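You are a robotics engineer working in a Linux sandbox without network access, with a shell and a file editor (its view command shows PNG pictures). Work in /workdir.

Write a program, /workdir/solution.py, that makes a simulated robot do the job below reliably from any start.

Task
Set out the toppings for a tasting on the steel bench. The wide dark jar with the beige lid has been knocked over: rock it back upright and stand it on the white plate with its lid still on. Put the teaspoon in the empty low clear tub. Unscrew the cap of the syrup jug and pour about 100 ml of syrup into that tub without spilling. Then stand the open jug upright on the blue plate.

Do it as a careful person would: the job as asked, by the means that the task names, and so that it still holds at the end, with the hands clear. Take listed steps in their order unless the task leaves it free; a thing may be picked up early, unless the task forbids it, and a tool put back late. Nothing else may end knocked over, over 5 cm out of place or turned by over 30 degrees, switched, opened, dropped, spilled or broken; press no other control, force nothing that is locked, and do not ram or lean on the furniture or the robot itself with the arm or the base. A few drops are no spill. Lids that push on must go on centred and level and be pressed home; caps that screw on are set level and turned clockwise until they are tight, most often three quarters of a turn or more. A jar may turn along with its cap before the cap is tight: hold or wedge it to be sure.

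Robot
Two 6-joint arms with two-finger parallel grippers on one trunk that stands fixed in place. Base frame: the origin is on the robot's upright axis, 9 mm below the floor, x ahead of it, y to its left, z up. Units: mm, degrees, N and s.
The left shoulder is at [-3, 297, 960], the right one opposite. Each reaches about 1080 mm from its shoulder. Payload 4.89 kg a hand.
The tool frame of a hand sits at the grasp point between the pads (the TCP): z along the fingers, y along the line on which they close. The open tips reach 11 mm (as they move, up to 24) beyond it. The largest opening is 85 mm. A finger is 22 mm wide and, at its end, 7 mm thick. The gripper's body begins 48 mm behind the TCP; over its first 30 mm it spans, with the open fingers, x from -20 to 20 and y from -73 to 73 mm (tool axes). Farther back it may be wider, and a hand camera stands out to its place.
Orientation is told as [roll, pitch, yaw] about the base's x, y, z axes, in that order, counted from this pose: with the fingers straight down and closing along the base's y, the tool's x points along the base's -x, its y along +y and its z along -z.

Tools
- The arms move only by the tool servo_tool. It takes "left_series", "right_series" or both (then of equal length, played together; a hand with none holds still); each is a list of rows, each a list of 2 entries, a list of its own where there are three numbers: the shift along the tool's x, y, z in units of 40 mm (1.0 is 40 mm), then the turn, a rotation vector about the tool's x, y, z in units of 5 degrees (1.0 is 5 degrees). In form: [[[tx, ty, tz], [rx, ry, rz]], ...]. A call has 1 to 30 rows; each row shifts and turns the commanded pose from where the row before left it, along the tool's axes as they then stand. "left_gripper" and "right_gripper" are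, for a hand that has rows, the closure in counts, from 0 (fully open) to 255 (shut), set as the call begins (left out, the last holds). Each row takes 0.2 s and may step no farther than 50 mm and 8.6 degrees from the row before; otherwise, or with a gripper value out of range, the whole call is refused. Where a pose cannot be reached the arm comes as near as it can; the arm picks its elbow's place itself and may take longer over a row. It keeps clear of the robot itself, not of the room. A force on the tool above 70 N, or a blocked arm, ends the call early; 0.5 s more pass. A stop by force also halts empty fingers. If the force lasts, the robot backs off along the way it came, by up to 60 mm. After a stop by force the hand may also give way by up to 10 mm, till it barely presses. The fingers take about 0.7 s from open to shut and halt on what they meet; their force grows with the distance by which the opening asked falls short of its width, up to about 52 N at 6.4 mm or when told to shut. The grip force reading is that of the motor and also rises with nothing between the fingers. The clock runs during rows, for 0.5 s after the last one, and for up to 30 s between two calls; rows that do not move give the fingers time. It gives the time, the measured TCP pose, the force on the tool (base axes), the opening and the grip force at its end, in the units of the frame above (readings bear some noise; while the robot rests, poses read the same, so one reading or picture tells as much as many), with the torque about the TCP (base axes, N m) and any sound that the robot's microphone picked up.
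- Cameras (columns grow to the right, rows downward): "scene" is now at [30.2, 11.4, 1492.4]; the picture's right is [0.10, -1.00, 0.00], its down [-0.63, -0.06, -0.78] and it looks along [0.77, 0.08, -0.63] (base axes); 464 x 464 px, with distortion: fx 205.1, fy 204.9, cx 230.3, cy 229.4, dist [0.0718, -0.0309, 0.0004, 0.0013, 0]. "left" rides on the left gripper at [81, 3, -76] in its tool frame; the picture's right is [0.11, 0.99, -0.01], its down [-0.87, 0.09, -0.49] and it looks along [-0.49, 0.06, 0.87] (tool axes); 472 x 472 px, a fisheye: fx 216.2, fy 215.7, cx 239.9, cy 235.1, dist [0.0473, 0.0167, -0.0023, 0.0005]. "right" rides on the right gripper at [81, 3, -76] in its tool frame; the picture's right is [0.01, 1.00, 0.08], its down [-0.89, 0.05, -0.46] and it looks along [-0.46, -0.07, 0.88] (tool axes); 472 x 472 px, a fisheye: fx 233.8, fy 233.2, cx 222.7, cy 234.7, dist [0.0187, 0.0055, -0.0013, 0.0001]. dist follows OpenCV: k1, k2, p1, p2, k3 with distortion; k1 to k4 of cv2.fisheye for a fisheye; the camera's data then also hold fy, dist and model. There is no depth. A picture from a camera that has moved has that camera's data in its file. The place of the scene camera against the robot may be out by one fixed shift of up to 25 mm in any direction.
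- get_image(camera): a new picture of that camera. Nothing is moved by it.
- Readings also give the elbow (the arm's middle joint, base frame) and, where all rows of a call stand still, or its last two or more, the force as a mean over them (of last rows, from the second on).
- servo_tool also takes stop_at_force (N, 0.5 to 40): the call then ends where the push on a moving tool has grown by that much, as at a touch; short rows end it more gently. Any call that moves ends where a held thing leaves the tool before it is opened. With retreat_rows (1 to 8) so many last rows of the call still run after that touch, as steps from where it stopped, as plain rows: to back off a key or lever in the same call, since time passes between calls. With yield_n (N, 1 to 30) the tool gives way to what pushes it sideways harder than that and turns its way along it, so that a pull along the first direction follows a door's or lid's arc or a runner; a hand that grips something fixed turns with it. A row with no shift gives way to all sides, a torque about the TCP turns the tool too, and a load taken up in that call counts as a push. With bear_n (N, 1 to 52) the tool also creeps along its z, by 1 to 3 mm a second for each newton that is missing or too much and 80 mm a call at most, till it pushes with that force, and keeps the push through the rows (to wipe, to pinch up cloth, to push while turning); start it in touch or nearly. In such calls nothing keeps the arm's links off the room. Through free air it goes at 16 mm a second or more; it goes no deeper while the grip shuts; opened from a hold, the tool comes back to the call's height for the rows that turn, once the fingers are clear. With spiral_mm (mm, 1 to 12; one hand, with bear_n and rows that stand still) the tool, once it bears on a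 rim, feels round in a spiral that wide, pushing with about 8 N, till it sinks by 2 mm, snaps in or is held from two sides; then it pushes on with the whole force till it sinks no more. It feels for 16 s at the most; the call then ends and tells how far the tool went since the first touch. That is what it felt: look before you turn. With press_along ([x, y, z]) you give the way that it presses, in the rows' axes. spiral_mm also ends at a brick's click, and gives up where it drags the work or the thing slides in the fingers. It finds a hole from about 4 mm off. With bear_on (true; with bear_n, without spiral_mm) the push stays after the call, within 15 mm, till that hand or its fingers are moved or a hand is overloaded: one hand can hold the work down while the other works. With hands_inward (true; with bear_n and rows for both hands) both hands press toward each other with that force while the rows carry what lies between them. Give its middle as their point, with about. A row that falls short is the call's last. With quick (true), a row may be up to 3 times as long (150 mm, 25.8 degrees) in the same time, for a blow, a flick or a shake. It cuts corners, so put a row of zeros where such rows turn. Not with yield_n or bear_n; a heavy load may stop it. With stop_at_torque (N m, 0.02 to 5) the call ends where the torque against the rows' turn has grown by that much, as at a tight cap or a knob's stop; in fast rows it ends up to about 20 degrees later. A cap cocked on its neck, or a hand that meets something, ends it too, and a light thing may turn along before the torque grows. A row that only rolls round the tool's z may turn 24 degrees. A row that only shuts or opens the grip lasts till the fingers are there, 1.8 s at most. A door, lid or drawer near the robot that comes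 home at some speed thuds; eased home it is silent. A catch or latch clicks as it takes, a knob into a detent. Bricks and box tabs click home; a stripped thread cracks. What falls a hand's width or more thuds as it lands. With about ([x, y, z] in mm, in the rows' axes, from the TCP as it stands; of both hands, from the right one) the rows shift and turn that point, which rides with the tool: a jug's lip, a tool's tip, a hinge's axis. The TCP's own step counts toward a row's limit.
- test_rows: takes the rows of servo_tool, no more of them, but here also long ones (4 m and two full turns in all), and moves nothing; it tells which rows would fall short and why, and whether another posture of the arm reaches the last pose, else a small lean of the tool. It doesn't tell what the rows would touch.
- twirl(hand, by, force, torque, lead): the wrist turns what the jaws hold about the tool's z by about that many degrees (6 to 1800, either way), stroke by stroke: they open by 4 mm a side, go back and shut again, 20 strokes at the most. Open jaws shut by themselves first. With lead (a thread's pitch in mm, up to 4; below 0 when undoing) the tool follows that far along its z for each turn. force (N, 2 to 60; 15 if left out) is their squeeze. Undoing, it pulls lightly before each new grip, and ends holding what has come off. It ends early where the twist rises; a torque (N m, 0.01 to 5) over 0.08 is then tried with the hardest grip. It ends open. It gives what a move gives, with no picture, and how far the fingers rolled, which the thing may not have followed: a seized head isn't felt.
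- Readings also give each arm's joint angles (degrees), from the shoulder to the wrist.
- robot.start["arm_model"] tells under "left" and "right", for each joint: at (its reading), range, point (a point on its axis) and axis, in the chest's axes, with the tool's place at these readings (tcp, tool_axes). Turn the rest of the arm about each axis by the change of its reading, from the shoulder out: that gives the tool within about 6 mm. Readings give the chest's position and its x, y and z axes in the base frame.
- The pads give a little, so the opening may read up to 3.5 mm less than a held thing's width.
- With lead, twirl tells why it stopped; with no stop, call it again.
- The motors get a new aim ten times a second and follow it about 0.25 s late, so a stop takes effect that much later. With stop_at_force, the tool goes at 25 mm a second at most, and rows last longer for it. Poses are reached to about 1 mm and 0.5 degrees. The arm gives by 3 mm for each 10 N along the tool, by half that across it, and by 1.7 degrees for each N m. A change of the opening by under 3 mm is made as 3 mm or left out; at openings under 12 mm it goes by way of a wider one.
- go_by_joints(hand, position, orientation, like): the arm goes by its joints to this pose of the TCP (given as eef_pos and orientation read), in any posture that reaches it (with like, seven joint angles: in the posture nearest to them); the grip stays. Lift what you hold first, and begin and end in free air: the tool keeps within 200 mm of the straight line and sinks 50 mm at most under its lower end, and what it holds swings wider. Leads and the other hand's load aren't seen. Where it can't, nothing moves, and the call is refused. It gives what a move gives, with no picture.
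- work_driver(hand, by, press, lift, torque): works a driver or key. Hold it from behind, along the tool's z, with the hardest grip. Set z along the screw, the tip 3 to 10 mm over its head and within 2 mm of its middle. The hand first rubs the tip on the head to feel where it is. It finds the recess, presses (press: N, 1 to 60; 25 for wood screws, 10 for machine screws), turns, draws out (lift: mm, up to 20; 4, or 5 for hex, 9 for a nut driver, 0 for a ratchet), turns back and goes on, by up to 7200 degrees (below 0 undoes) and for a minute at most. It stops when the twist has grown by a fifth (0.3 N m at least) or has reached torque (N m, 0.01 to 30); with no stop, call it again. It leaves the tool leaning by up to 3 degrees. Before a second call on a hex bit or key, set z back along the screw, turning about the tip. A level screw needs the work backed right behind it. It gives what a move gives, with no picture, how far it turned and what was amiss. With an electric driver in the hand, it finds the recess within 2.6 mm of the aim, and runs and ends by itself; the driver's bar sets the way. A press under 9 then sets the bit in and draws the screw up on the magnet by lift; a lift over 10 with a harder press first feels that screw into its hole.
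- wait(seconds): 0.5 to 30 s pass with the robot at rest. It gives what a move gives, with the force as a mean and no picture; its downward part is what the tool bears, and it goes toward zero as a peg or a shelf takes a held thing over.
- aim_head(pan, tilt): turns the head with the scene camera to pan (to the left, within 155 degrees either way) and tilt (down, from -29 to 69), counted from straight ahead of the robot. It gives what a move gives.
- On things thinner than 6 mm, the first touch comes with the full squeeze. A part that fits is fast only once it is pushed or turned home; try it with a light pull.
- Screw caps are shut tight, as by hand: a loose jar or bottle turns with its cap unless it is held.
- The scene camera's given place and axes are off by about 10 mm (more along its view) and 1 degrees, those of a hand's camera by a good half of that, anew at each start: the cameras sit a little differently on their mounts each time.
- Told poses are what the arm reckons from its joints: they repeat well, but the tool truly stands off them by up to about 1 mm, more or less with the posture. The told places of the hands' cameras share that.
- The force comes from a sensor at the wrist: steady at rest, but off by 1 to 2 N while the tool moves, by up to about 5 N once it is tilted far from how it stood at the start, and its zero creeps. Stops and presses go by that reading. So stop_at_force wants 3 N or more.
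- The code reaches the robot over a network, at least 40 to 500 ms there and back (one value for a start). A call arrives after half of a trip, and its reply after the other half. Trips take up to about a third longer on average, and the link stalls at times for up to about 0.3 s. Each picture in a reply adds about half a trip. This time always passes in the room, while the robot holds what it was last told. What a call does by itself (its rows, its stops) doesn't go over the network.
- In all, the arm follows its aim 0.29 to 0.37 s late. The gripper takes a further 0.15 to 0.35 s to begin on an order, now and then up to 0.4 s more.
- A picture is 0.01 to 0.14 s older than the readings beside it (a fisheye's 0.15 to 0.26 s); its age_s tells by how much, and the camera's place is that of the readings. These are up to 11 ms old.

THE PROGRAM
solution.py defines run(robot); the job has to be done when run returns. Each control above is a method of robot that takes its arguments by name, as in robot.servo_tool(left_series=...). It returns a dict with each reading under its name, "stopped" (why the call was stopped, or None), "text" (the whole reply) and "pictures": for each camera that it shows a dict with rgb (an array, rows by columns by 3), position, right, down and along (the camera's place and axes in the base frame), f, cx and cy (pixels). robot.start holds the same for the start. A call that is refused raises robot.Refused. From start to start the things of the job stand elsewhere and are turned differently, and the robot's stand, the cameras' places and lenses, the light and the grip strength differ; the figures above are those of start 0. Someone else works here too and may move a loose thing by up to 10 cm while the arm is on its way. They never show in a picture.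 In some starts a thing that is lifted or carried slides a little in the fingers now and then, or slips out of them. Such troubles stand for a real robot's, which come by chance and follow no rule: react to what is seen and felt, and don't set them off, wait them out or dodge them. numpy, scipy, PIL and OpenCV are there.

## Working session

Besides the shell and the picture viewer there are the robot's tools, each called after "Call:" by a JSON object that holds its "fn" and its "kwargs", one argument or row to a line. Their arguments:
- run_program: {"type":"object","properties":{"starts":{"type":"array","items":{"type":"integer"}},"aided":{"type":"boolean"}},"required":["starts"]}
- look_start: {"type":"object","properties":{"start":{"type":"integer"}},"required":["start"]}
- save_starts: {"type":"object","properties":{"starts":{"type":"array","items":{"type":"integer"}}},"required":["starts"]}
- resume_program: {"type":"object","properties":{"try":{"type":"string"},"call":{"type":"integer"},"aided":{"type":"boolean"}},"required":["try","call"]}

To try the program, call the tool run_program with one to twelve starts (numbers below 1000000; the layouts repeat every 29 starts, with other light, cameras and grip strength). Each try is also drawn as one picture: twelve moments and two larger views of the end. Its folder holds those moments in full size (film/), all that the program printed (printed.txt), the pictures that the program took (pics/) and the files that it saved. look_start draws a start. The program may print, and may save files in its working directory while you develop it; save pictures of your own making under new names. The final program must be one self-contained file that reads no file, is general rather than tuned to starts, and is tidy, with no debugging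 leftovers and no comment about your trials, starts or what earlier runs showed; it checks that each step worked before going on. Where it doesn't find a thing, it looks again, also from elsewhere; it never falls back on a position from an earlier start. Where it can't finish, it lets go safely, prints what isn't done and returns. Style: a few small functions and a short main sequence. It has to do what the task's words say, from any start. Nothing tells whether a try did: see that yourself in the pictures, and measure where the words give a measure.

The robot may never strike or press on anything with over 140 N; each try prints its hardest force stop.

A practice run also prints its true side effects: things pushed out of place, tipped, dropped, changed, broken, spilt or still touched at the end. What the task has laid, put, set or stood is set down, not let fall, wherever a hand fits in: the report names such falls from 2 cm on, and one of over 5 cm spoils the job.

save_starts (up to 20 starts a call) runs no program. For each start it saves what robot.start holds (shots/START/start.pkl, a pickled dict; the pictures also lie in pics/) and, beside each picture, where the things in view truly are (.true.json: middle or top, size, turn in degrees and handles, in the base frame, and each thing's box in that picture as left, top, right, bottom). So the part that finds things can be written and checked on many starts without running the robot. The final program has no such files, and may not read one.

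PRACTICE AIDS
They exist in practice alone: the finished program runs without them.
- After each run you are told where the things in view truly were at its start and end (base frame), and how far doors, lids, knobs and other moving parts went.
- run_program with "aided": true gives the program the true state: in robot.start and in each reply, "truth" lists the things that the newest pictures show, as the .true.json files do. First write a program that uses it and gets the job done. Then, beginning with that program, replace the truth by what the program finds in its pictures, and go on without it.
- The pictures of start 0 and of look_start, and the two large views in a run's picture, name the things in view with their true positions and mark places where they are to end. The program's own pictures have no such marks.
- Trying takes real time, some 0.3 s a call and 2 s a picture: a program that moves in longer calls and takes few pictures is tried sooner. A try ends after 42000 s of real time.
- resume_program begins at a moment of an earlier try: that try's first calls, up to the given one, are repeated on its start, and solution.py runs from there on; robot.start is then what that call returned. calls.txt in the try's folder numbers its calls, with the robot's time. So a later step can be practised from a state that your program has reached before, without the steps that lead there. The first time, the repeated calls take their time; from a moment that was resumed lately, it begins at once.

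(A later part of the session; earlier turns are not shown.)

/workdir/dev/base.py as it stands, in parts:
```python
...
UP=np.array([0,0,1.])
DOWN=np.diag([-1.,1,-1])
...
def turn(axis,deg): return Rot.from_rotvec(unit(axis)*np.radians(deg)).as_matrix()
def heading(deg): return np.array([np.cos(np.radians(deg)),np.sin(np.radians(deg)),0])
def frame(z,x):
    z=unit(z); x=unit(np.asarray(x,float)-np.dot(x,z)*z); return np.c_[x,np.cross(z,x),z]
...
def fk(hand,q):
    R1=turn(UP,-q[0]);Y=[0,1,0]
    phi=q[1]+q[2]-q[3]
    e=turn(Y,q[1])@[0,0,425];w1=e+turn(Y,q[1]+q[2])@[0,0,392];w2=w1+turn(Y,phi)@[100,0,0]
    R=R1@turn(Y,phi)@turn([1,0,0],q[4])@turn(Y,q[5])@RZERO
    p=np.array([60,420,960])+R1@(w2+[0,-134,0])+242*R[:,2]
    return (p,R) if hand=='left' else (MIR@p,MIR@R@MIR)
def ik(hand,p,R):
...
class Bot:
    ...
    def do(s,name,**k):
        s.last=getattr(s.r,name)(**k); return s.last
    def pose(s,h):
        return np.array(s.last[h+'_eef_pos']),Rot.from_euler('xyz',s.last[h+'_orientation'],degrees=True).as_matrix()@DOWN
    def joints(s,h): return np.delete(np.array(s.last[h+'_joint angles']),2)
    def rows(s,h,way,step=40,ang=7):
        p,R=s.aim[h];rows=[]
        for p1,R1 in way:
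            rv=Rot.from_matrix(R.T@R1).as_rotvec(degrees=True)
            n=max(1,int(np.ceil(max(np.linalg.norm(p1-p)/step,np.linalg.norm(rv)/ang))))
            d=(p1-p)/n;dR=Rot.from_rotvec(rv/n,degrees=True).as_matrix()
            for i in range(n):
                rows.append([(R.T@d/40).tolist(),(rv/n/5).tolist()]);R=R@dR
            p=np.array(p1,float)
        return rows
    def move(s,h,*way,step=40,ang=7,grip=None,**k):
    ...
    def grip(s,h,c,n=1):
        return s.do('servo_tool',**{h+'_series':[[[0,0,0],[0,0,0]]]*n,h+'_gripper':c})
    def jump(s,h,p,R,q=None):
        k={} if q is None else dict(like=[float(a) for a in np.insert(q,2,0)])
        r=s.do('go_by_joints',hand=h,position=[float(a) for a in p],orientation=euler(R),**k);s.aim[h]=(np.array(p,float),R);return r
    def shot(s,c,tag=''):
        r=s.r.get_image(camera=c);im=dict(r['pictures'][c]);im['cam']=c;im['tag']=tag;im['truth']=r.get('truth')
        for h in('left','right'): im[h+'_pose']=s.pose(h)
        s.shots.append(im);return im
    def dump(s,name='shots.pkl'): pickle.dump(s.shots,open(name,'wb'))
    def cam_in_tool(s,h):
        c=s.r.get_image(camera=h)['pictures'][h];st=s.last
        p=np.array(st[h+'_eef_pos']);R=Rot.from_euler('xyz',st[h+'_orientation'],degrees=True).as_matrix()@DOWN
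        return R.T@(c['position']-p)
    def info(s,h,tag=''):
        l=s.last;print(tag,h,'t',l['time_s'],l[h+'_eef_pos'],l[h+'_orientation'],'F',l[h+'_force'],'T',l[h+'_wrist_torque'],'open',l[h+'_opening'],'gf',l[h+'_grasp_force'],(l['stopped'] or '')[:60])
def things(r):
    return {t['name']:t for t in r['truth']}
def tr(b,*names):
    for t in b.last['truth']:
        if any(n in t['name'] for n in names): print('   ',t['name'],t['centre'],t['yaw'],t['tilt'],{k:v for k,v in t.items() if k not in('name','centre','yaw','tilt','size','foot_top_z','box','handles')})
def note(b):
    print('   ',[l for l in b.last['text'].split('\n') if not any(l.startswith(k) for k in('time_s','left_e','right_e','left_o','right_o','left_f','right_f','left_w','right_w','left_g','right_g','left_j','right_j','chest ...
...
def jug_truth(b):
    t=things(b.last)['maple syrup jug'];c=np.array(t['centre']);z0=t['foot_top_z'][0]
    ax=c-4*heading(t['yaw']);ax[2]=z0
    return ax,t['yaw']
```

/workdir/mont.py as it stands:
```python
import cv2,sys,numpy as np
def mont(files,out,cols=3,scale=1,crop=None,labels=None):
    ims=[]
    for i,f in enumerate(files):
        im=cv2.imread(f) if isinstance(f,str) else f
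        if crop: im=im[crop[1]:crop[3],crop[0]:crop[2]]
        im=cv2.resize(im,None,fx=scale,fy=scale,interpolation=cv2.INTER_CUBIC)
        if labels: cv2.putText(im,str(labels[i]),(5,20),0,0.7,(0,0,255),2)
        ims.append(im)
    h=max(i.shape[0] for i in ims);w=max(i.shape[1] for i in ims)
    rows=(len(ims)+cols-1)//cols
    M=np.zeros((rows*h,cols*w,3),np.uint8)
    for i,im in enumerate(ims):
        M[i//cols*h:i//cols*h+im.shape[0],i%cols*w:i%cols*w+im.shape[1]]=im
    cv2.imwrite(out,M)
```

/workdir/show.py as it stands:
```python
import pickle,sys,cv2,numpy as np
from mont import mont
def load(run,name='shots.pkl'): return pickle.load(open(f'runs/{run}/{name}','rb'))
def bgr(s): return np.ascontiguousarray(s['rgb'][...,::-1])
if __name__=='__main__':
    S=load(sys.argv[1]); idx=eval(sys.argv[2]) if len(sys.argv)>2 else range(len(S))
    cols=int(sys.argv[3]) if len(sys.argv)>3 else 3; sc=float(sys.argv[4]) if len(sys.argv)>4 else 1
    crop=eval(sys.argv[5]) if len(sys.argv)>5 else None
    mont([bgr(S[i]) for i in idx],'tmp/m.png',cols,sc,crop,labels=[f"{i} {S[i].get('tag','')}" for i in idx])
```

Call:
{"fn": "resume_program", "kwargs": {
  "try": "012_start13",
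  "call": 25,
  "aided": true
}}

```text
start 13: the program ran to its end; ended at 62 s after 2 calls; force stops 0; side effects: none; picture: runs/013_start13/film.png
truly, at the start (base frame, mm): hazelnut spread jar middle [846.0, -165.0, 900.0], turned 43.0 degrees; side plate middle [949.0, 112.0, 865.0], turned 26.0 degrees; maple syrup jug middle [678.0, -343.0, 957.0], turned 106.0 degrees; portion tub middle [493.0, -482.0, 885.0], turned 159.0 degrees; side plate middle [843.0, -485.0, 865.0], turned 154.0 degrees; teaspoon middle [797.0, -686.0, 862.0], turned -42.0 degrees; jug cap middle [679.0, -347.0, 1053.0], turned 106.0 degrees
truly, at the end (base frame, mm): hazelnut spread jar middle [846.0, -165.0, 900.0], turned 43.0 degrees; side plate middle [949.0, 112.0, 865.0], turned 26.0 degrees; maple syrup jug middle [678.0, -343.0, 957.0], turned 106.0 degrees; portion tub middle [493.0, -482.0, 885.0], turned 159.0 degrees; side plate middle [843.0, -485.0, 865.0], turned 154.0 degrees; teaspoon middle [797.0, -686.0, 862.0], turned -42.0 degrees; jug cap middle [720.0, -230.0, 865.0], turned 151.0 degrees; jar lid middle [798.0, -115.0, 900.0], turned 43.0 degrees; sample drawer middle [750.0, -255.0, 731.0], slid to 0.0 (shut 0.0, open 360.0); label roll middle [1060.0, -391.0, 890.0], turned 40.0 degrees
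truly, parts that move: sample drawer slides from 0 (shut) to 360 (open) mm: 0 at the start, 0 to 0 on the way, 0 at the end
 right t 59.3 [653.4, -258.3, 1148.5] [0.2, 65.0, 106.3] F [-0.4, 0.0, 0.4] T [0.07, 0.0, 0.02] open 85.3 gf 0.0 
[ 23.1  21.4  80.3  87.1 154.1 -74. ]
[array([ 15.6 ,  24.3 ,  95.83, 121.15, 155.  , -91.22])]
right hand would fall short: row 8, 9, 10, 11 (row 8: the arm would meet the robot's body; short by 6.0 mm and 0.0 degrees; no clear posture reaches the last pose from here; it does with the tool turned by [-11.0, 1.0, -10.0] degrees about the base axes)
NOTE right hand out of reach, approached as far as the arm can row 8 (row 8: the arm would meet the robot's body; short by 6.0 mm and 0.0 degrees)
 right t 61.7 [665.7, -299.9, 1067.7] [0.4, 65.0, 106.4] F [0.1, 0.9, -0.4] T [-0.09, -0.01, -0.06] open 85.3 gf 0.0 
    ["right hand out of reach, approached as far as the arm can: row 8 (row 8: the arm would meet the robot's body; short by 6.0 mm and 0.0 degrees)"]
[ 19.1  23.6  91.8 108.7 154.8 -82.9]
```

```bash
cd /workdir; cat > dev/e9.py <<'E'
import re
def jrows(b,h,qs):
    p,R=b.aim[h];rows=[]
    for q in qs:
        p1,R1=fk(h,q)
        rows.append([(R.T@(p1-p)/40).tolist(),(Rot.from_matrix(R.T@R1).as_rotvec(degrees=True)/5).tolist()]);p,R=p1,R1
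    return rows
def run(robot):
    b=Bot(robot);h='right'
    b.move('left',(np.array([350,600,1250]),DOWN))
    def probe(q0,j,vals):
        qs=[]
        for v in vals:
            q=np.array(q0,float);q[j]=v;qs.append(q)
        t=robot.test_rows(right_series=jrows(b,h,qs))['text']
        m=re.search(r'short: row (\d+).*?\(row \d+: ([^;]*)',t)
        return (vals[int(m.group(1))-1],m.group(2)[-12:]) if m else None
    for q6 in range(-170,171,34):
        q0=np.array([0,0,80,80,90,q6.__float__()])
        b.jump(h,*fk(h,q0),q0)
        print('RES q6',q6,'q5+',probe(q0,4,list(range(100,170,3))),'q4-',probe(q0,3,list(range(70,-66,-5))),'q4+',probe(q0,3,list(range(130,273,5))))
E
cat dev/base.py dev/e9.py > solution.py
```

```text
(no output)
```

Call:
{"fn": "run_program", "kwargs": {
  "starts": [13]
}}

```text
start 13: the program ran to its end; ended at 24 s after 45 calls; force stops 0; side effects: none; picture: runs/014_start13/film.png
truly, at the start (base frame, mm): hazelnut spread jar middle [846.0, -165.0, 900.0], turned 43.0 degrees; side plate middle [949.0, 112.0, 865.0], turned 26.0 degrees; maple syrup jug middle [678.0, -343.0, 957.0], turned 106.0 degrees; portion tub middle [493.0, -482.0, 885.0], turned 159.0 degrees; side plate middle [843.0, -485.0, 865.0], turned 154.0 degrees; teaspoon middle [797.0, -686.0, 862.0], turned -42.0 degrees; jug cap middle [679.0, -347.0, 1053.0], turned 106.0 degrees
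truly, at the end (base frame, mm): hazelnut spread jar middle [846.0, -165.0, 900.0], turned 43.0 degrees; side plate middle [949.0, 112.0, 865.0], turned 26.0 degrees; maple syrup jug middle [678.0, -343.0, 957.0], turned 106.0 degrees; portion tub middle [493.0, -482.0, 885.0], turned 159.0 degrees; side plate middle [843.0, -485.0, 865.0], turned 154.0 degrees; teaspoon middle [797.0, -686.0, 862.0], turned -42.0 degrees; jug cap middle [679.0, -347.0, 1053.0], turned 106.0 degrees; jar lid middle [798.0, -115.0, 900.0], turned 43.0 degrees
RES q6 -170 q5+ None q4- None q4+ None
RES q6 -136 q5+ (151, "robot's body") q4- None q4+ None
RES q6 -102 q5+ (151, "robot's body") q4- None q4+ None
RES q6 -68 q5+ (166, "robot's body") q4- None q4+ None
RES q6 -34 q5+ None q4- None q4+ None
RES q6 0 q5+ None q4- None q4+ None
RES q6 34 q5+ (151, "robot's body") q4- None q4+ None
RES q6 68 q5+ (151, "robot's body") q4- None q4+ None
RES q6 102 q5+ (160, "robot's body") q4- None q4+ None
RES q6 136 q5+ None q4- None q4+ None
RES q6 170 q5+ None q4- None q4+ None
```

```bash
cd /workdir; cat >> dev/base.py <<'E'
def pitched(az,pitch,top=True):
    z=np.cos(np.radians(pitch))*heading(az)-np.sin(np.radians(pitch))*UP
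    x=np.sin(np.radians(pitch))*heading(az)+np.cos(np.radians(pitch))*UP
    return frame(z,x if top else -x)
E
cat > dev/e7.py <<'E'
def run(robot):
    b=Bot(robot);h='right'
    z0=855;ax=np.array([679,-347,z0]);yaw=106
    tub=np.array([493,-482,z0])
    R=pitched(yaw+180,37);neck=ax+[0,0,191]
    p=neck-R[:,2]*10
    b.move(h,(p-R[:,2]*70,R),step=15);b.shot(h,'pre');b.move(h,(p,R),step=15);b.info(h);b.shot(h,'at')
    b.grip(h,255);b.info(h,'shut');b.shot(h,'shut');tr(b,'jug')
    az=-125;d=heading(az);piv=tub-150*d;st=piv-50*d
    R2=pitched(az,37);p2=st+[0,0,191]-R2[:,2]*10
    print(ik(h,p2,R2))
    b.move(h,(p+[0,0,15],R),(p2+[0,0,15],R2),step=12,ang=3);b.do('wait',seconds=0.5);b.info(h,'carried');tr(b,'jug')
    b.move(h,(p2,R2),step=5);b.info(h,'set');tr(b,'jug','tub')
    Rl=pitched(-75,25,False);pl=tub+[0,0,20]-Rl[:,2]*200-Rl@b.cam_in_tool('left')+[0,0,90]
    print('left',ik('left',pl,Rl),pl)
    axis=np.cross(UP,d)
    def tip(th):
        T=turn(axis,th);return piv+T@(p2-piv),T@R2
    b.move(h,*[tip(t) for t in range(2,31,2)]);b.info(h,'30');tr(b,'jug','tub');b.shot(h,'30')
    for th in range(33,67,3):
        b.move(h,tip(th));b.do('wait',seconds=1);b.info(h,th);note(b);b.shot(h,str(th))
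    b.move(h,*[tip(t) for t in range(60,-1,-5)]);b.info(h,'0');tr(b,'jug','tub');b.shot(h,'0');b.shot('scene')
    b.dump()
E
cat dev/base.py dev/e7.py > solution.py
```

```text
(no output)
```

Call:
{"fn": "resume_program", "kwargs": {
  "try": "012_start13",
  "call": 25,
  "aided": true
}}

```text
start 13: the program ran to its end; ended at 111 s after 51 calls; force stops 0; side effects: maple is still touched; picture: runs/015_start13/film.png
truly, at the start (base frame, mm): hazelnut spread jar middle [846.0, -165.0, 900.0], turned 43.0 degrees; side plate middle [949.0, 112.0, 865.0], turned 26.0 degrees; maple syrup jug middle [678.0, -343.0, 957.0], turned 106.0 degrees; portion tub middle [493.0, -482.0, 885.0], turned 159.0 degrees; side plate middle [843.0, -485.0, 865.0], turned 154.0 degrees; teaspoon middle [797.0, -686.0, 862.0], turned -42.0 degrees; jug cap middle [679.0, -347.0, 1053.0], turned 106.0 degrees
truly, at the end (base frame, mm): hazelnut spread jar middle [846.0, -165.0, 900.0], turned 43.0 degrees; side plate middle [949.0, 112.0, 865.0], turned 26.0 degrees; maple syrup jug middle [606.0, -320.0, 960.0], turned 55.0 degrees; portion tub middle [479.0, -497.0, 885.0], turned 162.0 degrees; side plate middle [843.0, -485.0, 865.0], turned 154.0 degrees; teaspoon middle [797.0, -686.0, 862.0], turned -42.0 degrees; jug cap middle [720.0, -230.0, 865.0], turned 151.0 degrees; jar lid middle [798.0, -115.0, 900.0], turned 43.0 degrees; sample drawer middle [750.0, -255.0, 731.0], slid to 0.0 (shut 0.0, open 360.0)
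truly, parts that move: sample drawer slides from 0 (shut) to 360 (open) mm: 0 at the start, 0 to 0 on the way, 0 at the end; sealer time dial turns from 0 (shut) to 180 (open) degrees: 0 at the start, 0 to 0 on the way, 0 at the end
17.1, 54.7] F [-1.0, 0.0, -0.3] T [-0.09, -0.08, 0.05] open 33.2 gf 93.6 
    ['left_mean force: [-0.21, -0.18, -0.75]', 'right_mean force: [-0.87, -0.03, -0.34]']
39 right t 83.9 [533.5, -423.1, 1046.1] [-0.4, 13.9, 54.7] F [-2.1, -1.1, 2.1] T [0.02, -0.22, 0.06] open 33.2 gf 93.8 
    ['left_mean force: [0.15, 0.27, -1.24]', 'right_mean force: [-1.76, -1.18, 2.1]']
42 right t 86.5 [527.7, -431.5, 1041.9] [-0.4, 10.8, 54.8] F [-1.3, -1.6, 2.5] T [-0.03, 0.06, 0.05] open 33.2 gf 93.6 
    ['left_mean force: [0.09, 0.28, -0.98]', 'right_mean force: [-1.11, -1.7, 2.38]']
45 right t 89.1 [521.9, -439.9, 1037.0] [-0.3, 7.6, 54.8] F [-1.5, -1.3, 3.3] T [0.01, -0.06, 0.03] open 33.2 gf 93.5 
    ['left_mean force: [-0.47, -0.07, -1.12]', 'right_mean force: [-1.41, -1.33, 3.5]']
48 right t 91.7 [517.0, -447.2, 1032.0] [-0.3, 4.7, 54.9] F [-2.5, -1.1, 2.6] T [-0.03, -0.23, 0.01] open 33.2 gf 93.6 
    ['left_mean force: [0.08, 0.6, -1.47]', 'right_mean force: [-2.41, -1.05, 2.62]']
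51 right t 94.3 [511.6, -454.6, 1026.2] [-0.3, 1.6, 54.9] F [-1.7, -1.7, 2.6] T [0.13, -0.12, 0.0] open 33.2 gf 93.4 
    ['left_mean force: [-0.01, 0.18, -1.3]', 'right_mean force: [-1.7, -1.48, 2.35]']
54 right t 96.9 [506.8, -462.1, 1020.1] [-0.3, -1.5, 55.0] F [-1.9, -2.0, 1.3] T [0.04, -0.15, 0.0] open 33.2 gf 93.5 
    ['left_mean force: [-0.05, 0.17, -1.29]', 'right_mean force: [-1.72, -2.06, 1.64]']
57 right t 99.6 [501.5, -468.7, 1013.0] [-0.4, -4.7, 55.0] F [-2.2, -1.4, 3.0] T [0.12, -0.18, 0.03] open 33.2 gf 93.4 
    ['left_mean force: [-0.08, 0.13, -1.28]', 'right_mean force: [-2.08, -1.35, 3.17]']
60 right t 102.2 [497.4, -475.4, 1005.4] [-0.3, -7.8, 55.0] F [-1.8, 0.1, 0.0] T [0.16, -0.3, -0.03] open 33.2 gf 93.5 
    ['left_mean force: [0.2, -0.91, -1.39]', 'right_mean force: [-1.88, -0.53, 0.95]']
63 right t 104.8 [493.0, -481.8, 997.8] [-0.3, -10.9, 55.0] F [-1.6, -0.3, 0.4] T [0.15, -0.21, -0.01] open 33.2 gf 93.6 
    ['left_mean force: [0.22, -0.9, -1.36]', 'right_mean force: [-1.77, -1.44, 1.55]']
66 right t 107.4 [488.9, -487.6, 990.1] [-0.2, -13.8, 55.1] F [-2.2, -2.0, 1.8] T [0.28, -0.22, 0.01] open 33.2 gf 93.9 
    ['left_mean force: [0.4, -0.98, -1.27]', 'right_mean force: [-2.17, -1.86, 1.8]']
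0 right t 110.8 [612.0, -312.1, 1055.4] [-0.1, 52.7, 54.8] F [-3.0, -3.0, 1.8] T [0.17, 0.11, -0.03] open 33.2 gf 93.5 
    maple syrup jug [606.0, -320.0, 960.0] 55.0 4 {}
    portion tub [479.0, -497.0, 885.0] 162.0 0 {}
    jug cap [720.0, -230.0, 865.0] 151.0 0 {}
```

```bash
cd /workdir; grep -v "mean force" runs/015_start13/printed.txt | head -24 | cut -c1-150; python3 show.py 015_start13 "[0,2,3,5,7,8,9,10,11,13,15,16]" 4 0.8
```

```text
 right t 62.9 [676.9, -339.2, 1051.9] [-0.3, 53.1, 105.6] F [0.0, 0.1, 0.2] T [0.02, 0.02, -0.01] open 85.3 gf 0.0 
shut right t 64.9 [676.9, -339.4, 1052.2] [-0.3, 53.1, 105.6] F [-0.2, 0.8, 1.2] T [-0.2, 0.15, -0.14] open 33.2 gf 93.7 
    maple syrup jug [678.0, -343.0, 957.0] 106.0 0 {}
    jug cap [720.0, -230.0, 865.0] 151.0 0 {}
[array([ 11.1 ,  34.43,  61.99,  52.7 , 123.62, -30.07]), array([  11.1 ,   64.22,   28.16,  228.66, -123.62,  149.93])]
carried right t 70.8 [612.9, -311.2, 1066.3] [-0.4, 52.9, 54.6] F [-1.2, -0.4, -13.8] T [0.05, -0.09, 0.06] open 33.2 gf 93.6 
    maple syrup jug [611.0, -314.0, 971.0] 55.0 0 {}
    jug cap [720.0, -230.0, 865.0] 151.0 0 {}
set right t 72.2 [613.0, -310.9, 1052.1] [-0.4, 53.0, 54.6] F [-0.3, 0.1, -10.1] T [0.02, 0.01, -0.03] open 33.2 gf 94.0 
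    maple syrup jug [611.0, -314.0, 957.0] 55.0 0 {}
    portion tub [493.0, -482.0, 885.0] 159.0 0 {}
    jug cap [720.0, -230.0, 865.0] 151.0 0 {}
left [array([ 49.24,  43.92,  70.45, 177.  ,  66.8 , -11.53]), array([ 49.24,  59.66,  14.45, -43.26, -66.8 , 168.47])] [ 470.87 -407.92 1090.92]
30 right t 76.1 [551.8, -398.3, 1055.2] [-0.2, 23.2, 54.6] F [1.1, 0.7, -8.6] T [-0.24, 0.05, -0.02] open 33.2 gf 93.6 
    maple syrup jug [575.0, -366.0, 968.0] 55.0 26 {}
    portion tub [493.0, -482.0, 885.0] 159.0 0 {}
    jug cap [720.0, -230.0, 865.0] 151.0 0 {}
33 right t 78.7 [545.9, -406.7, 1052.8] [-0.2, 20.2, 54.7] F [-0.7, -0.2, -0.1] T [-0.11, 0.06, 0.01] open 33.2 gf 93.4 
36 right t 81.3 [539.6, -414.6, 1049.7] [-0.3, 17.1, 54.7] F [-1.0, 0.0, -0.3] T [-0.09, -0.08, 0.05] open 33.2 gf 93.6 
39 right t 83.9 [533.5, -423.1, 1046.1] [-0.4, 13.9, 54.7] F [-2.1, -1.1, 2.1] T [0.02, -0.22, 0.06] open 33.2 gf 93.8 
42 right t 86.5 [527.7, -431.5, 1041.9] [-0.4, 10.8, 54.8] F [-1.3, -1.6, 2.5] T [-0.03, 0.06, 0.05] open 33.2 gf 93.6 
45 right t 89.1 [521.9, -439.9, 1037.0] [-0.3, 7.6, 54.8] F [-1.5, -1.3, 3.3] T [0.01, -0.06, 0.03] open 33.2 gf 93.5 
48 right t 91.7 [517.0, -447.2, 1032.0] [-0.3, 4.7, 54.9] F [-2.5, -1.1, 2.6] T [-0.03, -0.23, 0.01] open 33.2 gf 93.6 
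51 right t 94.3 [511.6, -454.6, 1026.2] [-0.3, 1.6, 54.9] F [-1.7, -1.7, 2.6] T [0.13, -0.12, 0.0] open 33.2 gf 93.4 
```

View /workdir/tmp/m.png

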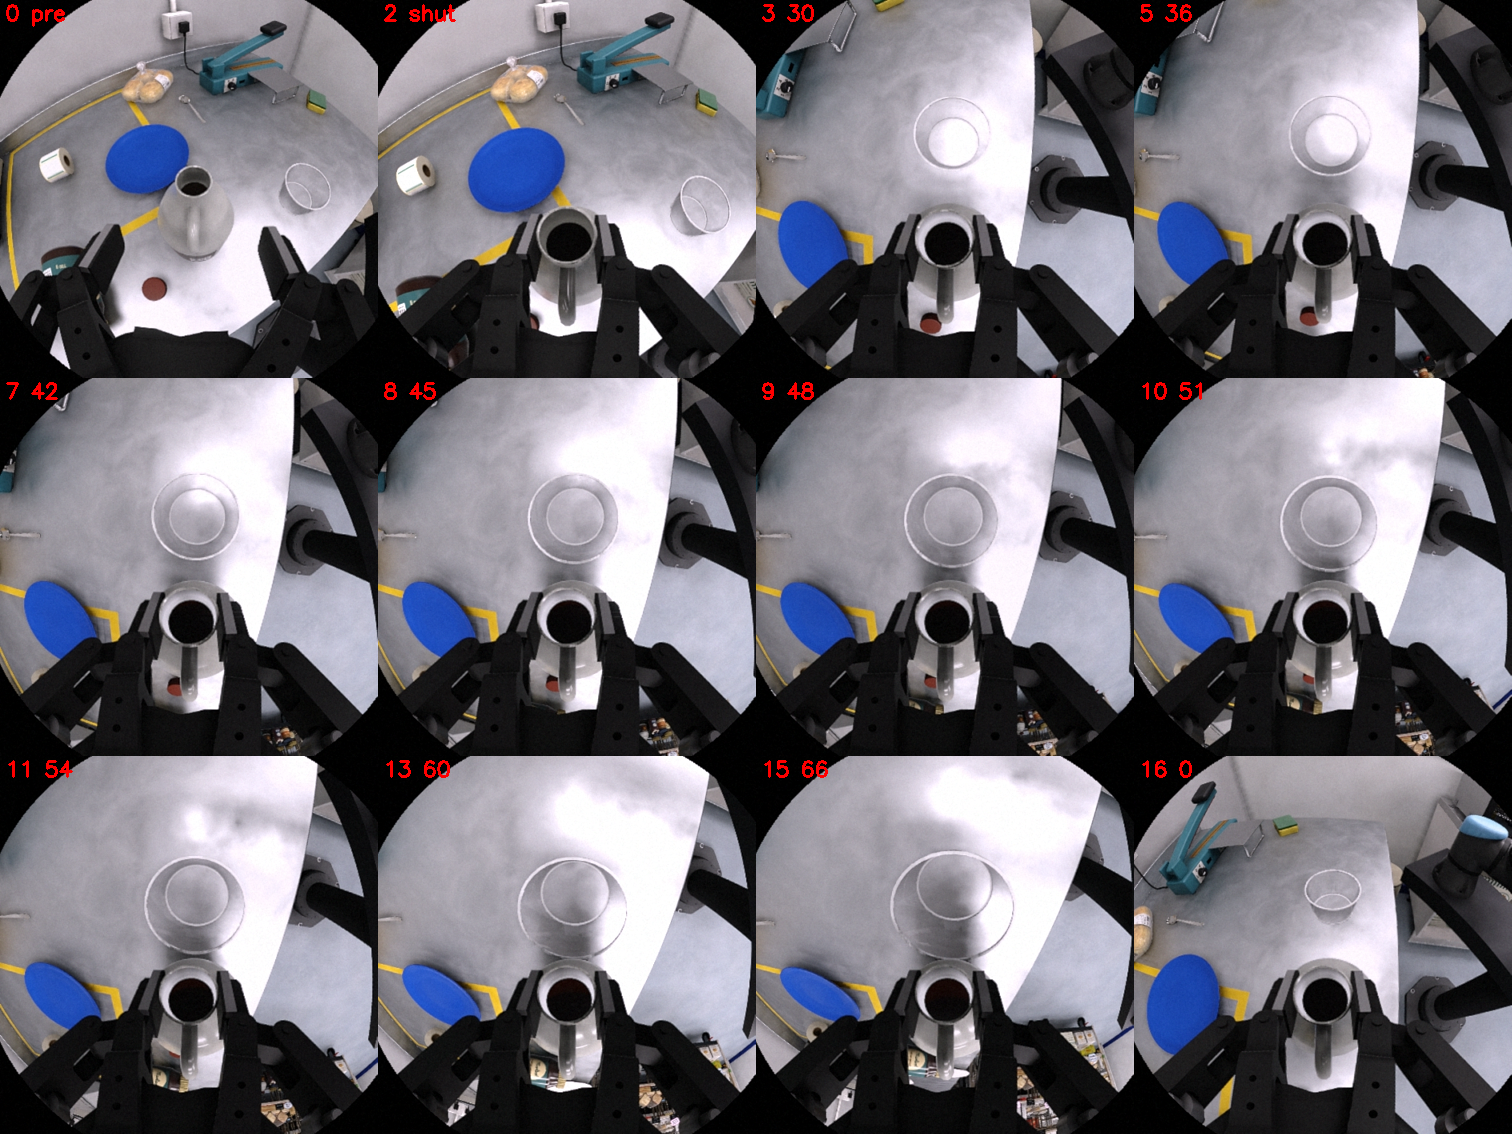

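```bash
cd /workdir; cat runs/015_start13/calls.txt | sed -n '26,40p' | tr '\n' ';'
cat > dev/e10.py <<'E'
def run(robot):
    b=Bot(robot);h='right'
    z0=855;tub=np.array([493,-482,z0])
    az=-125;d=heading(az);piv=tub-150*d;st=piv-50*d
    R2=pitched(az,37);p2=st+[0,0,191]-R2[:,2]*10
    b.aim[h]=(p2,R2)
    axis=np.cross(UP,d)
    def tip(th):
        back=np.interp(th,[0,50,60,70,75,80,90],[0,0,12,42,56,72,80])
        lift=max(0,th-79)*3.5
        T=turn(axis,th);return piv+T@(p2-piv)-back*d+lift*UP,T@R2
    b.shot(h);b.move(h,*[tip(t) for t in range(2,63,2)]);tr(b,'jug','tub')
    for th in range(64,91,2):
        b.move(h,tip(th));b.do('wait',seconds=1);b.shot(h,str(th));T=things(b.last);print(th,b.last['right_mean force'],b.last['right_wrist_torque'],T['maple syrup jug']['tilt'],T['portion tub'])
    b.move(h,*[tip(t) for t in range(80,-1,-5)]);b.info(h,'0');tr(b,'jug','tub');b.shot(h,'0');b.shot('scene')
    b.dump()
E
cat dev/base.py dev/e10.py > solution.py
```

```text
26 61.0 s servo_tool;27 61.1 s get_image;28 62.9 s servo_tool;29 63.0 s get_image;30 64.9 s servo_tool;31 65.0 s get_image;32 69.8 s servo_tool;33 70.8 s wait;34 72.2 s servo_tool;35 72.3 s get_image;36 76.1 s servo_tool;37 76.1 s get_image;38 77.1 s servo_tool;39 78.7 s wait;40 78.7 s get_image;
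```

Call:
{"fn": "resume_program", "kwargs": {
  "try": "015_start13",
  "call": 34,
  "aided": true
}}

```text
start 13: the program ran to its end; ended at 121 s after 48 calls; force stops 0; side effects: maple is still touched; picture: runs/016_start13/film.png
truly, at the start (base frame, mm): hazelnut spread jar middle [846.0, -165.0, 900.0], turned 43.0 degrees; side plate middle [949.0, 112.0, 865.0], turned 26.0 degrees; maple syrup jug middle [678.0, -343.0, 957.0], turned 106.0 degrees; portion tub middle [493.0, -482.0, 885.0], turned 159.0 degrees; side plate middle [843.0, -485.0, 865.0], turned 154.0 degrees; teaspoon middle [797.0, -686.0, 862.0], turned -42.0 degrees; jug cap middle [679.0, -347.0, 1053.0], turned 106.0 degrees
truly, at the end (base frame, mm): hazelnut spread jar middle [846.0, -165.0, 900.0], turned 43.0 degrees; side plate middle [949.0, 112.0, 865.0], turned 26.0 degrees; maple syrup jug middle [609.0, -317.0, 958.0], turned 55.0 degrees; portion tub middle [493.0, -482.0, 885.0], turned 159.0 degrees; side plate middle [843.0, -485.0, 865.0], turned 154.0 degrees; teaspoon middle [797.0, -686.0, 862.0], turned -42.0 degrees; jug cap middle [720.0, -230.0, 865.0], turned 151.0 degrees; jar lid middle [798.0, -115.0, 900.0], turned 43.0 degrees; sample drawer middle [750.0, -255.0, 731.0], slid to 0.0 (shut 0.0, open 360.0)
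truly, parts that move: sample drawer slides from 0 (shut) to 360 (open) mm: 0 at the start, 0 to 0 on the way, 0 at the end; sealer time dial turns from 0 (shut) to 180 (open) degrees: 0 at the start, 0 to 0 on the way, 0 at the end
66 {'name': 'portion tub', 'centre': [493.0, -482.0, 885.0], 'size': [100.0, 98.0, 60.0], 'yaw': 159.0, 'tilt': 0, 'foot_top_z': [855.0, 915.0]}
70 [-2.04, -2.71, 1.33] [0.08, -0.07, 0.0] 68 {'name': 'portion tub', 'centre': [493.0, -482.0, 885.0], 'size': [100.0, 98.0, 60.0], 'yaw': 159.0, 'tilt': 0, 'foot_top_z': [855.0, 915.0]}
72 [-2.0, -2.16, 0.47] [-0.02, -0.12, -0.04] 71 {'name': 'portion tub', 'centre': [493.0, -482.0, 885.0], 'size': [100.0, 98.0, 60.0], 'yaw': 159.0, 'tilt': 0, 'foot_top_z': [855.0, 915.0]}
74 [-2.41, -1.77, -0.56] [0.12, -0.26, -0.04] 73 {'name': 'portion tub', 'centre': [493.0, -482.0, 885.0], 'size': [100.0, 98.0, 60.0], 'yaw': 159.0, 'tilt': 0, 'foot_top_z': [855.0, 915.0]}
76 [-2.65, -2.48, -1.37] [0.0, -0.18, -0.06] 75 {'name': 'portion tub', 'centre': [493.0, -482.0, 885.0], 'size': [100.0, 98.0, 60.0], 'yaw': 159.0, 'tilt': 0, 'foot_top_z': [855.0, 915.0]}
78 [-2.59, -1.42, -0.64] [-0.11, -0.17, -0.13] 77 {'name': 'portion tub', 'centre': [493.0, -482.0, 885.0], 'size': [100.0, 98.0, 60.0], 'yaw': 159.0, 'tilt': 0, 'foot_top_z': [855.0, 915.0]}
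80 [-2.42, -1.81, -3.34] [-0.19, -0.05, -0.09] 78 {'name': 'portion tub', 'centre': [493.0, -482.0, 885.0], 'size': [100.0, 98.0, 60.0], 'yaw': 159.0, 'tilt': 0, 'foot_top_z': [855.0, 915.0]}
82 [-0.28, 1.48, -5.06] [-0.33, 0.2, 0.03] 78 {'name': 'portion tub', 'centre': [493.0, -482.0, 885.0], 'size': [100.0, 98.0, 60.0], 'yaw': 159.0, 'tilt': 0, 'foot_top_z': [855.0, 915.0]}
84 [-0.94, 0.37, -5.25] [-0.41, 0.31, 0.06] 78 {'name': 'portion tub', 'centre': [493.0, -482.0, 885.0], 'size': [100.0, 98.0, 60.0], 'yaw': 159.0, 'tilt': 0, 'foot_top_z': [855.0, 915.0]}
86 [-0.78, 0.18, -5.82] [-0.3, 0.23, 0.04] 77 {'name': 'portion tub', 'centre': [493.0, -482.0, 885.0], 'size': [100.0, 98.0, 60.0], 'yaw': 159.0, 'tilt': 0, 'foot_top_z': [855.0, 915.0]}
88 [-0.68, -0.59, -5.09] [-0.4, 0.19, -0.11] 77 {'name': 'portion tub', 'centre': [493.0, -482.0, 885.0], 'size': [100.0, 98.0, 60.0], 'yaw': 159.0, 'tilt': 0, 'foot_top_z': [855.0, 915.0]}
90 [-1.1, 0.64, -5.4] [-0.45, 0.21, -0.06] 77 {'name': 'portion tub', 'centre': [493.0, -482.0, 885.0], 'size': [100.0, 98.0, 60.0], 'yaw': 159.0, 'tilt': 0, 'foot_top_z': [855.0, 915.0]}
0 right t 121.3 [611.5, -311.9, 1053.8] [-0.2, 51.9, 54.7] F [-2.9, -1.5, -0.7] T [0.1, -0.19, 0.11] open 33.2 gf 93.5 
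    maple syrup jug [609.0, -317.0, 958.0] 55.0 1 {}
    portion tub [493.0, -482.0, 885.0] 159.0 0 {}
    jug cap [720.0, -230.0, 865.0] 151.0 0 {}
```

```bash
cd /workdir; cut -c1-100 runs/016_start13/printed.txt | head -12; python3 show.py 016_start13 "[2,3,4,5,6,7,8,9,10,11,14,15]" 6 1.1 "(120,80,360,380)"
```

```text
    maple syrup jug [550.0, -399.0, 949.0] 56.0 59 {}
    portion tub [493.0, -482.0, 885.0] 159.0 0 {}
    jug cap [720.0, -230.0, 865.0] 151.0 0 {}
64 [-2.31, -2.77, 2.27] [0.07, -0.1, -0.01] 62 {'name': 'portion tub', 'centre': [493.0, -482.0, 885
66 [-3.29, -3.27, 2.24] [0.14, -0.23, -0.01] 64 {'name': 'portion tub', 'centre': [493.0, -482.0, 88
68 [-2.16, -2.12, 1.61] [0.01, 0.01, 0.01] 66 {'name': 'portion tub', 'centre': [493.0, -482.0, 885.
70 [-2.04, -2.71, 1.33] [0.08, -0.07, 0.0] 68 {'name': 'portion tub', 'centre': [493.0, -482.0, 885.
72 [-2.0, -2.16, 0.47] [-0.02, -0.12, -0.04] 71 {'name': 'portion tub', 'centre': [493.0, -482.0, 88
74 [-2.41, -1.77, -0.56] [0.12, -0.26, -0.04] 73 {'name': 'portion tub', 'centre': [493.0, -482.0, 8
76 [-2.65, -2.48, -1.37] [0.0, -0.18, -0.06] 75 {'name': 'portion tub', 'centre': [493.0, -482.0, 88
78 [-2.59, -1.42, -0.64] [-0.11, -0.17, -0.13] 77 {'name': 'portion tub', 'centre': [493.0, -482.0, 
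80 [-2.42, -1.81, -3.34] [-0.19, -0.05, -0.09] 78 {'name': 'portion tub', 'centre': [493.0, -482.0, 
```

View /workdir/tmp/m.png

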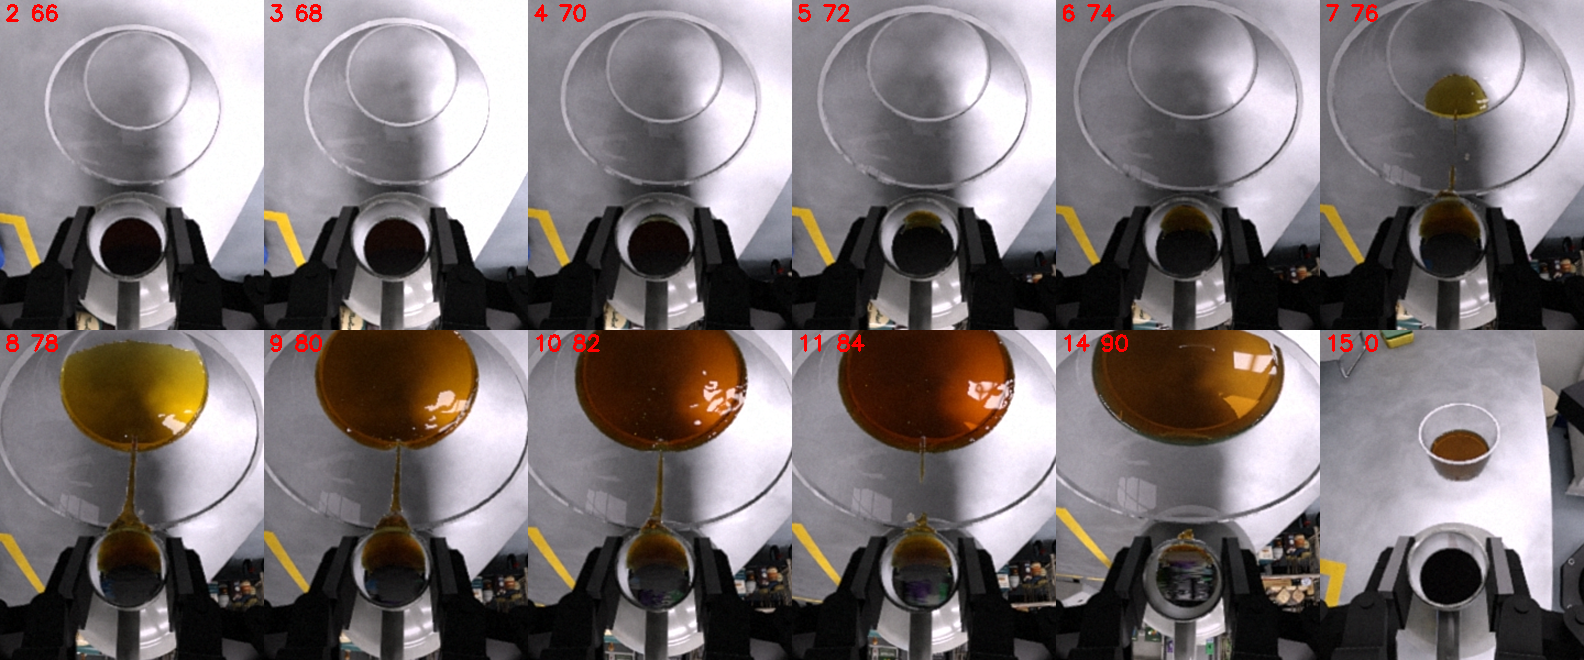

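```bash
cd /workdir; cat > dev/e11.py <<'E'
def open_jug(b,h,st,yaw2,spot):
    ax,yaw=jug_truth(b);z0=ax[2];st=np.r_[st,z0];spot=np.r_[spot,z0+30]
    b.move('left',(np.array([400,450,1250]),DOWN))
    dy=(yaw2-yaw+180)%360-180
    a=(yaw+dy/2+90)%180-90-dy/2
    R=turn(UP,a)@DOWN;cap=ax+[0,0,216]
    b.move(h,(np.r_[b.pose(h)[0][:2],1200],DOWN),(cap+[0,0,50],R),(cap,R),step=30)
    b.grip(h,255);c2=st+[0,0,216]
    b.move(h,(cap+[0,0,10],R),*[(cap+(c2-cap)*t+[0,0,10],turn(UP,a+dy*t)@DOWN) for t in(.5,1)],step=20)
    print('RES weight',b.do('wait',seconds=1)['right_mean force'])
    a+=dy;b.move(h,(c2,turn(UP,a)@DOWN),step=5)
    b.move(h,(c2-[0,0,10],turn(UP,a)@DOWN),(c2-[0,0,10],turn(UP,a+25)@DOWN),(c2,turn(UP,a+25)@DOWN),step=4,ang=3);a+=25
    for k in range(2):
        b.grip(h,90);c=c2+[0,0,2*k]
        b.move(h,*[(c,turn(UP,t)@DOWN) for t in np.linspace(a,-100,6)],ang=20)
        b.grip(h,255);b.move(h,*[(c+[0,0,(t+100)/100],turn(UP,t)@DOWN) for t in np.linspace(-100,110,6)],ang=15);a=110
        tr(b,'jug')
    R=turn(UP,a)@DOWN
    b.move(h,(c2+[0,0,40],R),(spot+[0,0,230],R),(spot+[0,0,15],R));b.move(h,(spot-[0,0,12],R),step=3,stop_at_force=4)
    b.grip(h,60);b.move(h,(spot+[0,0,300],R),grip=0);tr(b,'jug');b.shot('scene');b.do('wait',seconds=.5)
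def run(robot):
    b=Bot(robot);h='right'
    az=-60;d=heading(az)
    open_jug(b,h,[700,-20],az+180,[640,-150])
    ax,yaw=jug_truth(b);d=heading(yaw+180)
    R=pitched(yaw+180,35);p=ax+[0,0,191]-R[:,2]*10
    pre=p-R[:,2]*70+[0,0,50]
    b.jump(h,pre,R,ik(h,pre,R)[0]);b.move(h,(p-R[:,2]*60,R),(p,R),step=15);b.grip(h,255);b.info(h)
    piv=ax+50*d;axis=np.cross(UP,d)
    def tip(th):
        T=turn(axis,th);return piv+T@(p-piv),T@R
    b.move(h,*[tip(t) for t in range(2,69,2)])
    for th in range(70,86,2):
        b.move(h,tip(th));b.do('wait',seconds=1);T=things(b.last);b.shot(h,str(T['maple syrup jug']['tilt']))
    b.dump()
E
sed -i 's/np.linalg.norm(rv)\/ang))))/np.linalg.norm(rv)\/ang))))/' dev/base.py; cat dev/base.py dev/e11.py > solution.py
```

```text
(no output)
```

Call:
{"fn": "run_program", "kwargs": {
  "starts": [0],
  "aided": true
}}

```text
start 0: the program ran to its end; ended at 85 s after 50 calls; force stops 0; side effects: maple tipped; maple/cap tipped; maple/cap on the floor; spilled 44 ml or g; maple is still touched; something was spilt; picture: runs/017_start0/film.png
truly, at the start (base frame, mm): hazelnut spread jar middle [774.0, 168.0, 904.0], turned 95.0 degrees; side plate middle [765.0, 332.0, 869.0], turned -107.0 degrees; maple syrup jug middle [760.0, -9.0, 961.0], turned -146.0 degrees; portion tub middle [716.0, -272.0, 889.0], turned 53.0 degrees; side plate middle [1022.0, 15.0, 869.0], turned -164.0 degrees; teaspoon middle [948.0, -385.0, 866.0], turned 100.0 degrees
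truly, at the end (base frame, mm): hazelnut spread jar middle [774.0, 168.0, 904.0], turned 95.0 degrees; side plate middle [765.0, 332.0, 869.0], turned -107.0 degrees; maple syrup jug middle [778.0, -143.0, 923.0], turned 120.0 degrees; portion tub middle [716.0, -272.0, 889.0], turned 53.0 degrees; side plate middle [1022.0, 15.0, 869.0], turned -164.0 degrees; teaspoon middle [948.0, -385.0, 866.0], turned 100.0 degrees; sample drawer middle [806.0, 46.0, 735.0], slid to 0.0 (shut 0.0, open 360.0); jar lid middle [704.0, 162.0, 904.0], turned 95.0 degrees; sponge middle [973.0, -597.0, 875.0]
truly, parts that move: sample drawer slides from 0 (shut) to 360 (open) mm: 0 at the start, 0 to 0 on the way, 0 at the end; sealer time dial turns from 0 (shut) to 180 (open) degrees: 0 at the start, 0 to 0 on the way, 0 at the end
RES weight [0.51, 0.41, -9.99]
    maple syrup jug [697.0, -16.0, 961.0] 123.0 0 {}
    jug cap [700.0, -20.0, 1060.0] 45.0 0 {}
    maple syrup jug [697.0, -17.0, 962.0] 123.0 0 {}
    jug cap [700.0, -21.0, 1061.0] -102.0 1 {}
STOPPED stopped in row 8 (right hand): the force on the tool changed by as much as was asked; the commanded 
    maple syrup jug [697.0, -17.0, 961.0] 123.0 0 {}
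 right t 56.3 [695.3, -13.7, 1056.1] [0.1, 55.0, 123.0] F [1.1, 4.1, -0.9] T [-0.45, 0.01, -0.24] open 32.6 gf 52.2
```

```bash
cd /workdir; python3 show.py 017_start0 "range(1,9)" 8 0.8 "(120,80,360,380)"
```

```text
(no output)
```

View /workdir/tmp/m.png

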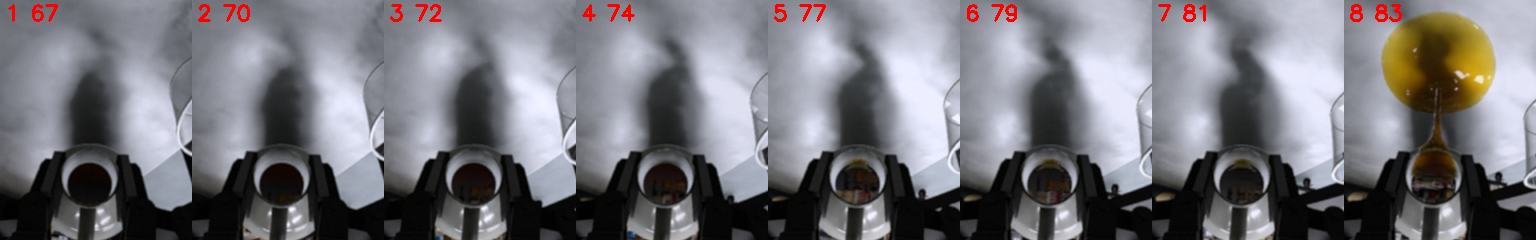

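```bash
cd /workdir; sed -n '1,/^def run/p' dev/e11.py | head -n -1 > dev/oj.py; cat > dev/e12.py <<'E'
def run(robot):
    b=Bot(robot);h='right'
    open_jug(b,h,[730,-170],100,[715,-40])
    ax,yaw=jug_truth(b);r=heading(yaw);t=heading(yaw-90)
    print(ax,yaw)
    def hook(ang): return frame(t,-np.sin(np.radians(ang))*r+np.cos(np.radians(ang))*UP)
    R=hook(0);p=ax+35*r+[0,0,168]-t*90
    pre=p-t*60+[0,0,100]
    q=ik(h,pre,R);print(q)
    b.move(h,(np.array([550,-250,1200]),DOWN))
    b.jump(h,pre,R,q[-1]);b.info(h);print(b.joints(h))
    b.move(h,(p-[0,0,80],R));b.shot(h,'side')
    R=hook(42)
    b.move(h,(p,R));b.shot(h,'42');b.shot('scene');b.grip(h,170);b.info(h);b.shot(h,'42')
    b.dump()
E
cat dev/base.py dev/oj.py dev/e12.py > solution.py
```

```text
(no output)
```

Call:
{"fn": "run_program", "kwargs": {
  "starts": [21],
  "aided": true
}}

```text
start 21: the program ran to its end; ended at 71 s after 30 calls; force stops 0; side effects: none; picture: runs/018_start21/film.png
truly, at the start (base frame, mm): hazelnut spread jar middle [758.0, 125.0, 890.0], turned -80.0 degrees; side plate middle [791.0, 351.0, 854.0], turned -163.0 degrees; maple syrup jug middle [715.0, -246.0, 947.0], turned -148.0 degrees; portion tub middle [777.0, -395.0, 874.0], turned -111.0 degrees; side plate middle [848.0, 1.0, 854.0], turned -80.0 degrees; teaspoon middle [1061.0, -160.0, 851.0], turned 169.0 degrees; jug cap middle [718.0, -244.0, 1042.0], turned -148.0 degrees
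truly, at the end (base frame, mm): hazelnut spread jar middle [758.0, 125.0, 890.0], turned -80.0 degrees; side plate middle [791.0, 351.0, 854.0], turned -163.0 degrees; maple syrup jug middle [729.0, -168.0, 947.0], turned 100.0 degrees; portion tub middle [777.0, -395.0, 874.0], turned -111.0 degrees; side plate middle [848.0, 1.0, 854.0], turned -80.0 degrees; teaspoon middle [1061.0, -160.0, 851.0], turned 169.0 degrees; jug cap middle [718.0, -65.0, 854.0], turned -173.0 degrees; jar lid middle [689.0, 113.0, 890.0], turned -80.0 degrees; sample drawer middle [756.0, 100.0, 720.0], slid to 0.0 (shut 0.0, open 360.0)
truly, parts that move: sample drawer slides from 0 (shut) to 360 (open) mm: 0 at the start, 0 to 0 on the way, 0 at the end
RES weight [-0.64, -0.2, -11.61]
    maple syrup jug [729.0, -167.0, 947.0] 100.0 0 {}
    jug cap [730.0, -170.0, 1045.0] -25.0 0 {}
    maple syrup jug [729.0, -167.0, 947.0] 100.0 0 {}
    jug cap [730.0, -170.0, 1046.0] -175.0 0 {}
STOPPED stopped in row 3 (right hand): the force on the tool changed by as much as was asked; the commanded 
    maple syrup jug [729.0, -168.0, 947.0] 100.0 0 {}
    jug cap [718.0, -65.0, 854.0] -173.0 0 {}
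[ 729.69 -171.94  844.  ] 100.0
[array([ 15.23,  -3.78, 119.82,  26.04, -95.23,   0.  ])]
solution.py:130: UserWarning: Gimbal lock detected. Setting third angle to zero since it is not possible to uniquely determine all angles.
  b.jump(h,pre,R,q[-1]);b.info(h);print(b.joints(h))
 right t 62.3 [576.2, -163.2, 1111.7] [153.5, 89.8, -16.5] F [-1.0, 0.3, -3.7] T [0.2, -0.53, -0.09] open 85.1 gf 0.1 
[ 15.2  -3.7 119.9  26.4 -95.2  -0.1]
 right t 70.0 [634.5, -153.3, 1011.8] [-90.1, 47.9, 99.9] F [-0.5, 0.0, -5.0] T [0.22, -0.72, -0.06] open 28.8 gf 0.0
```

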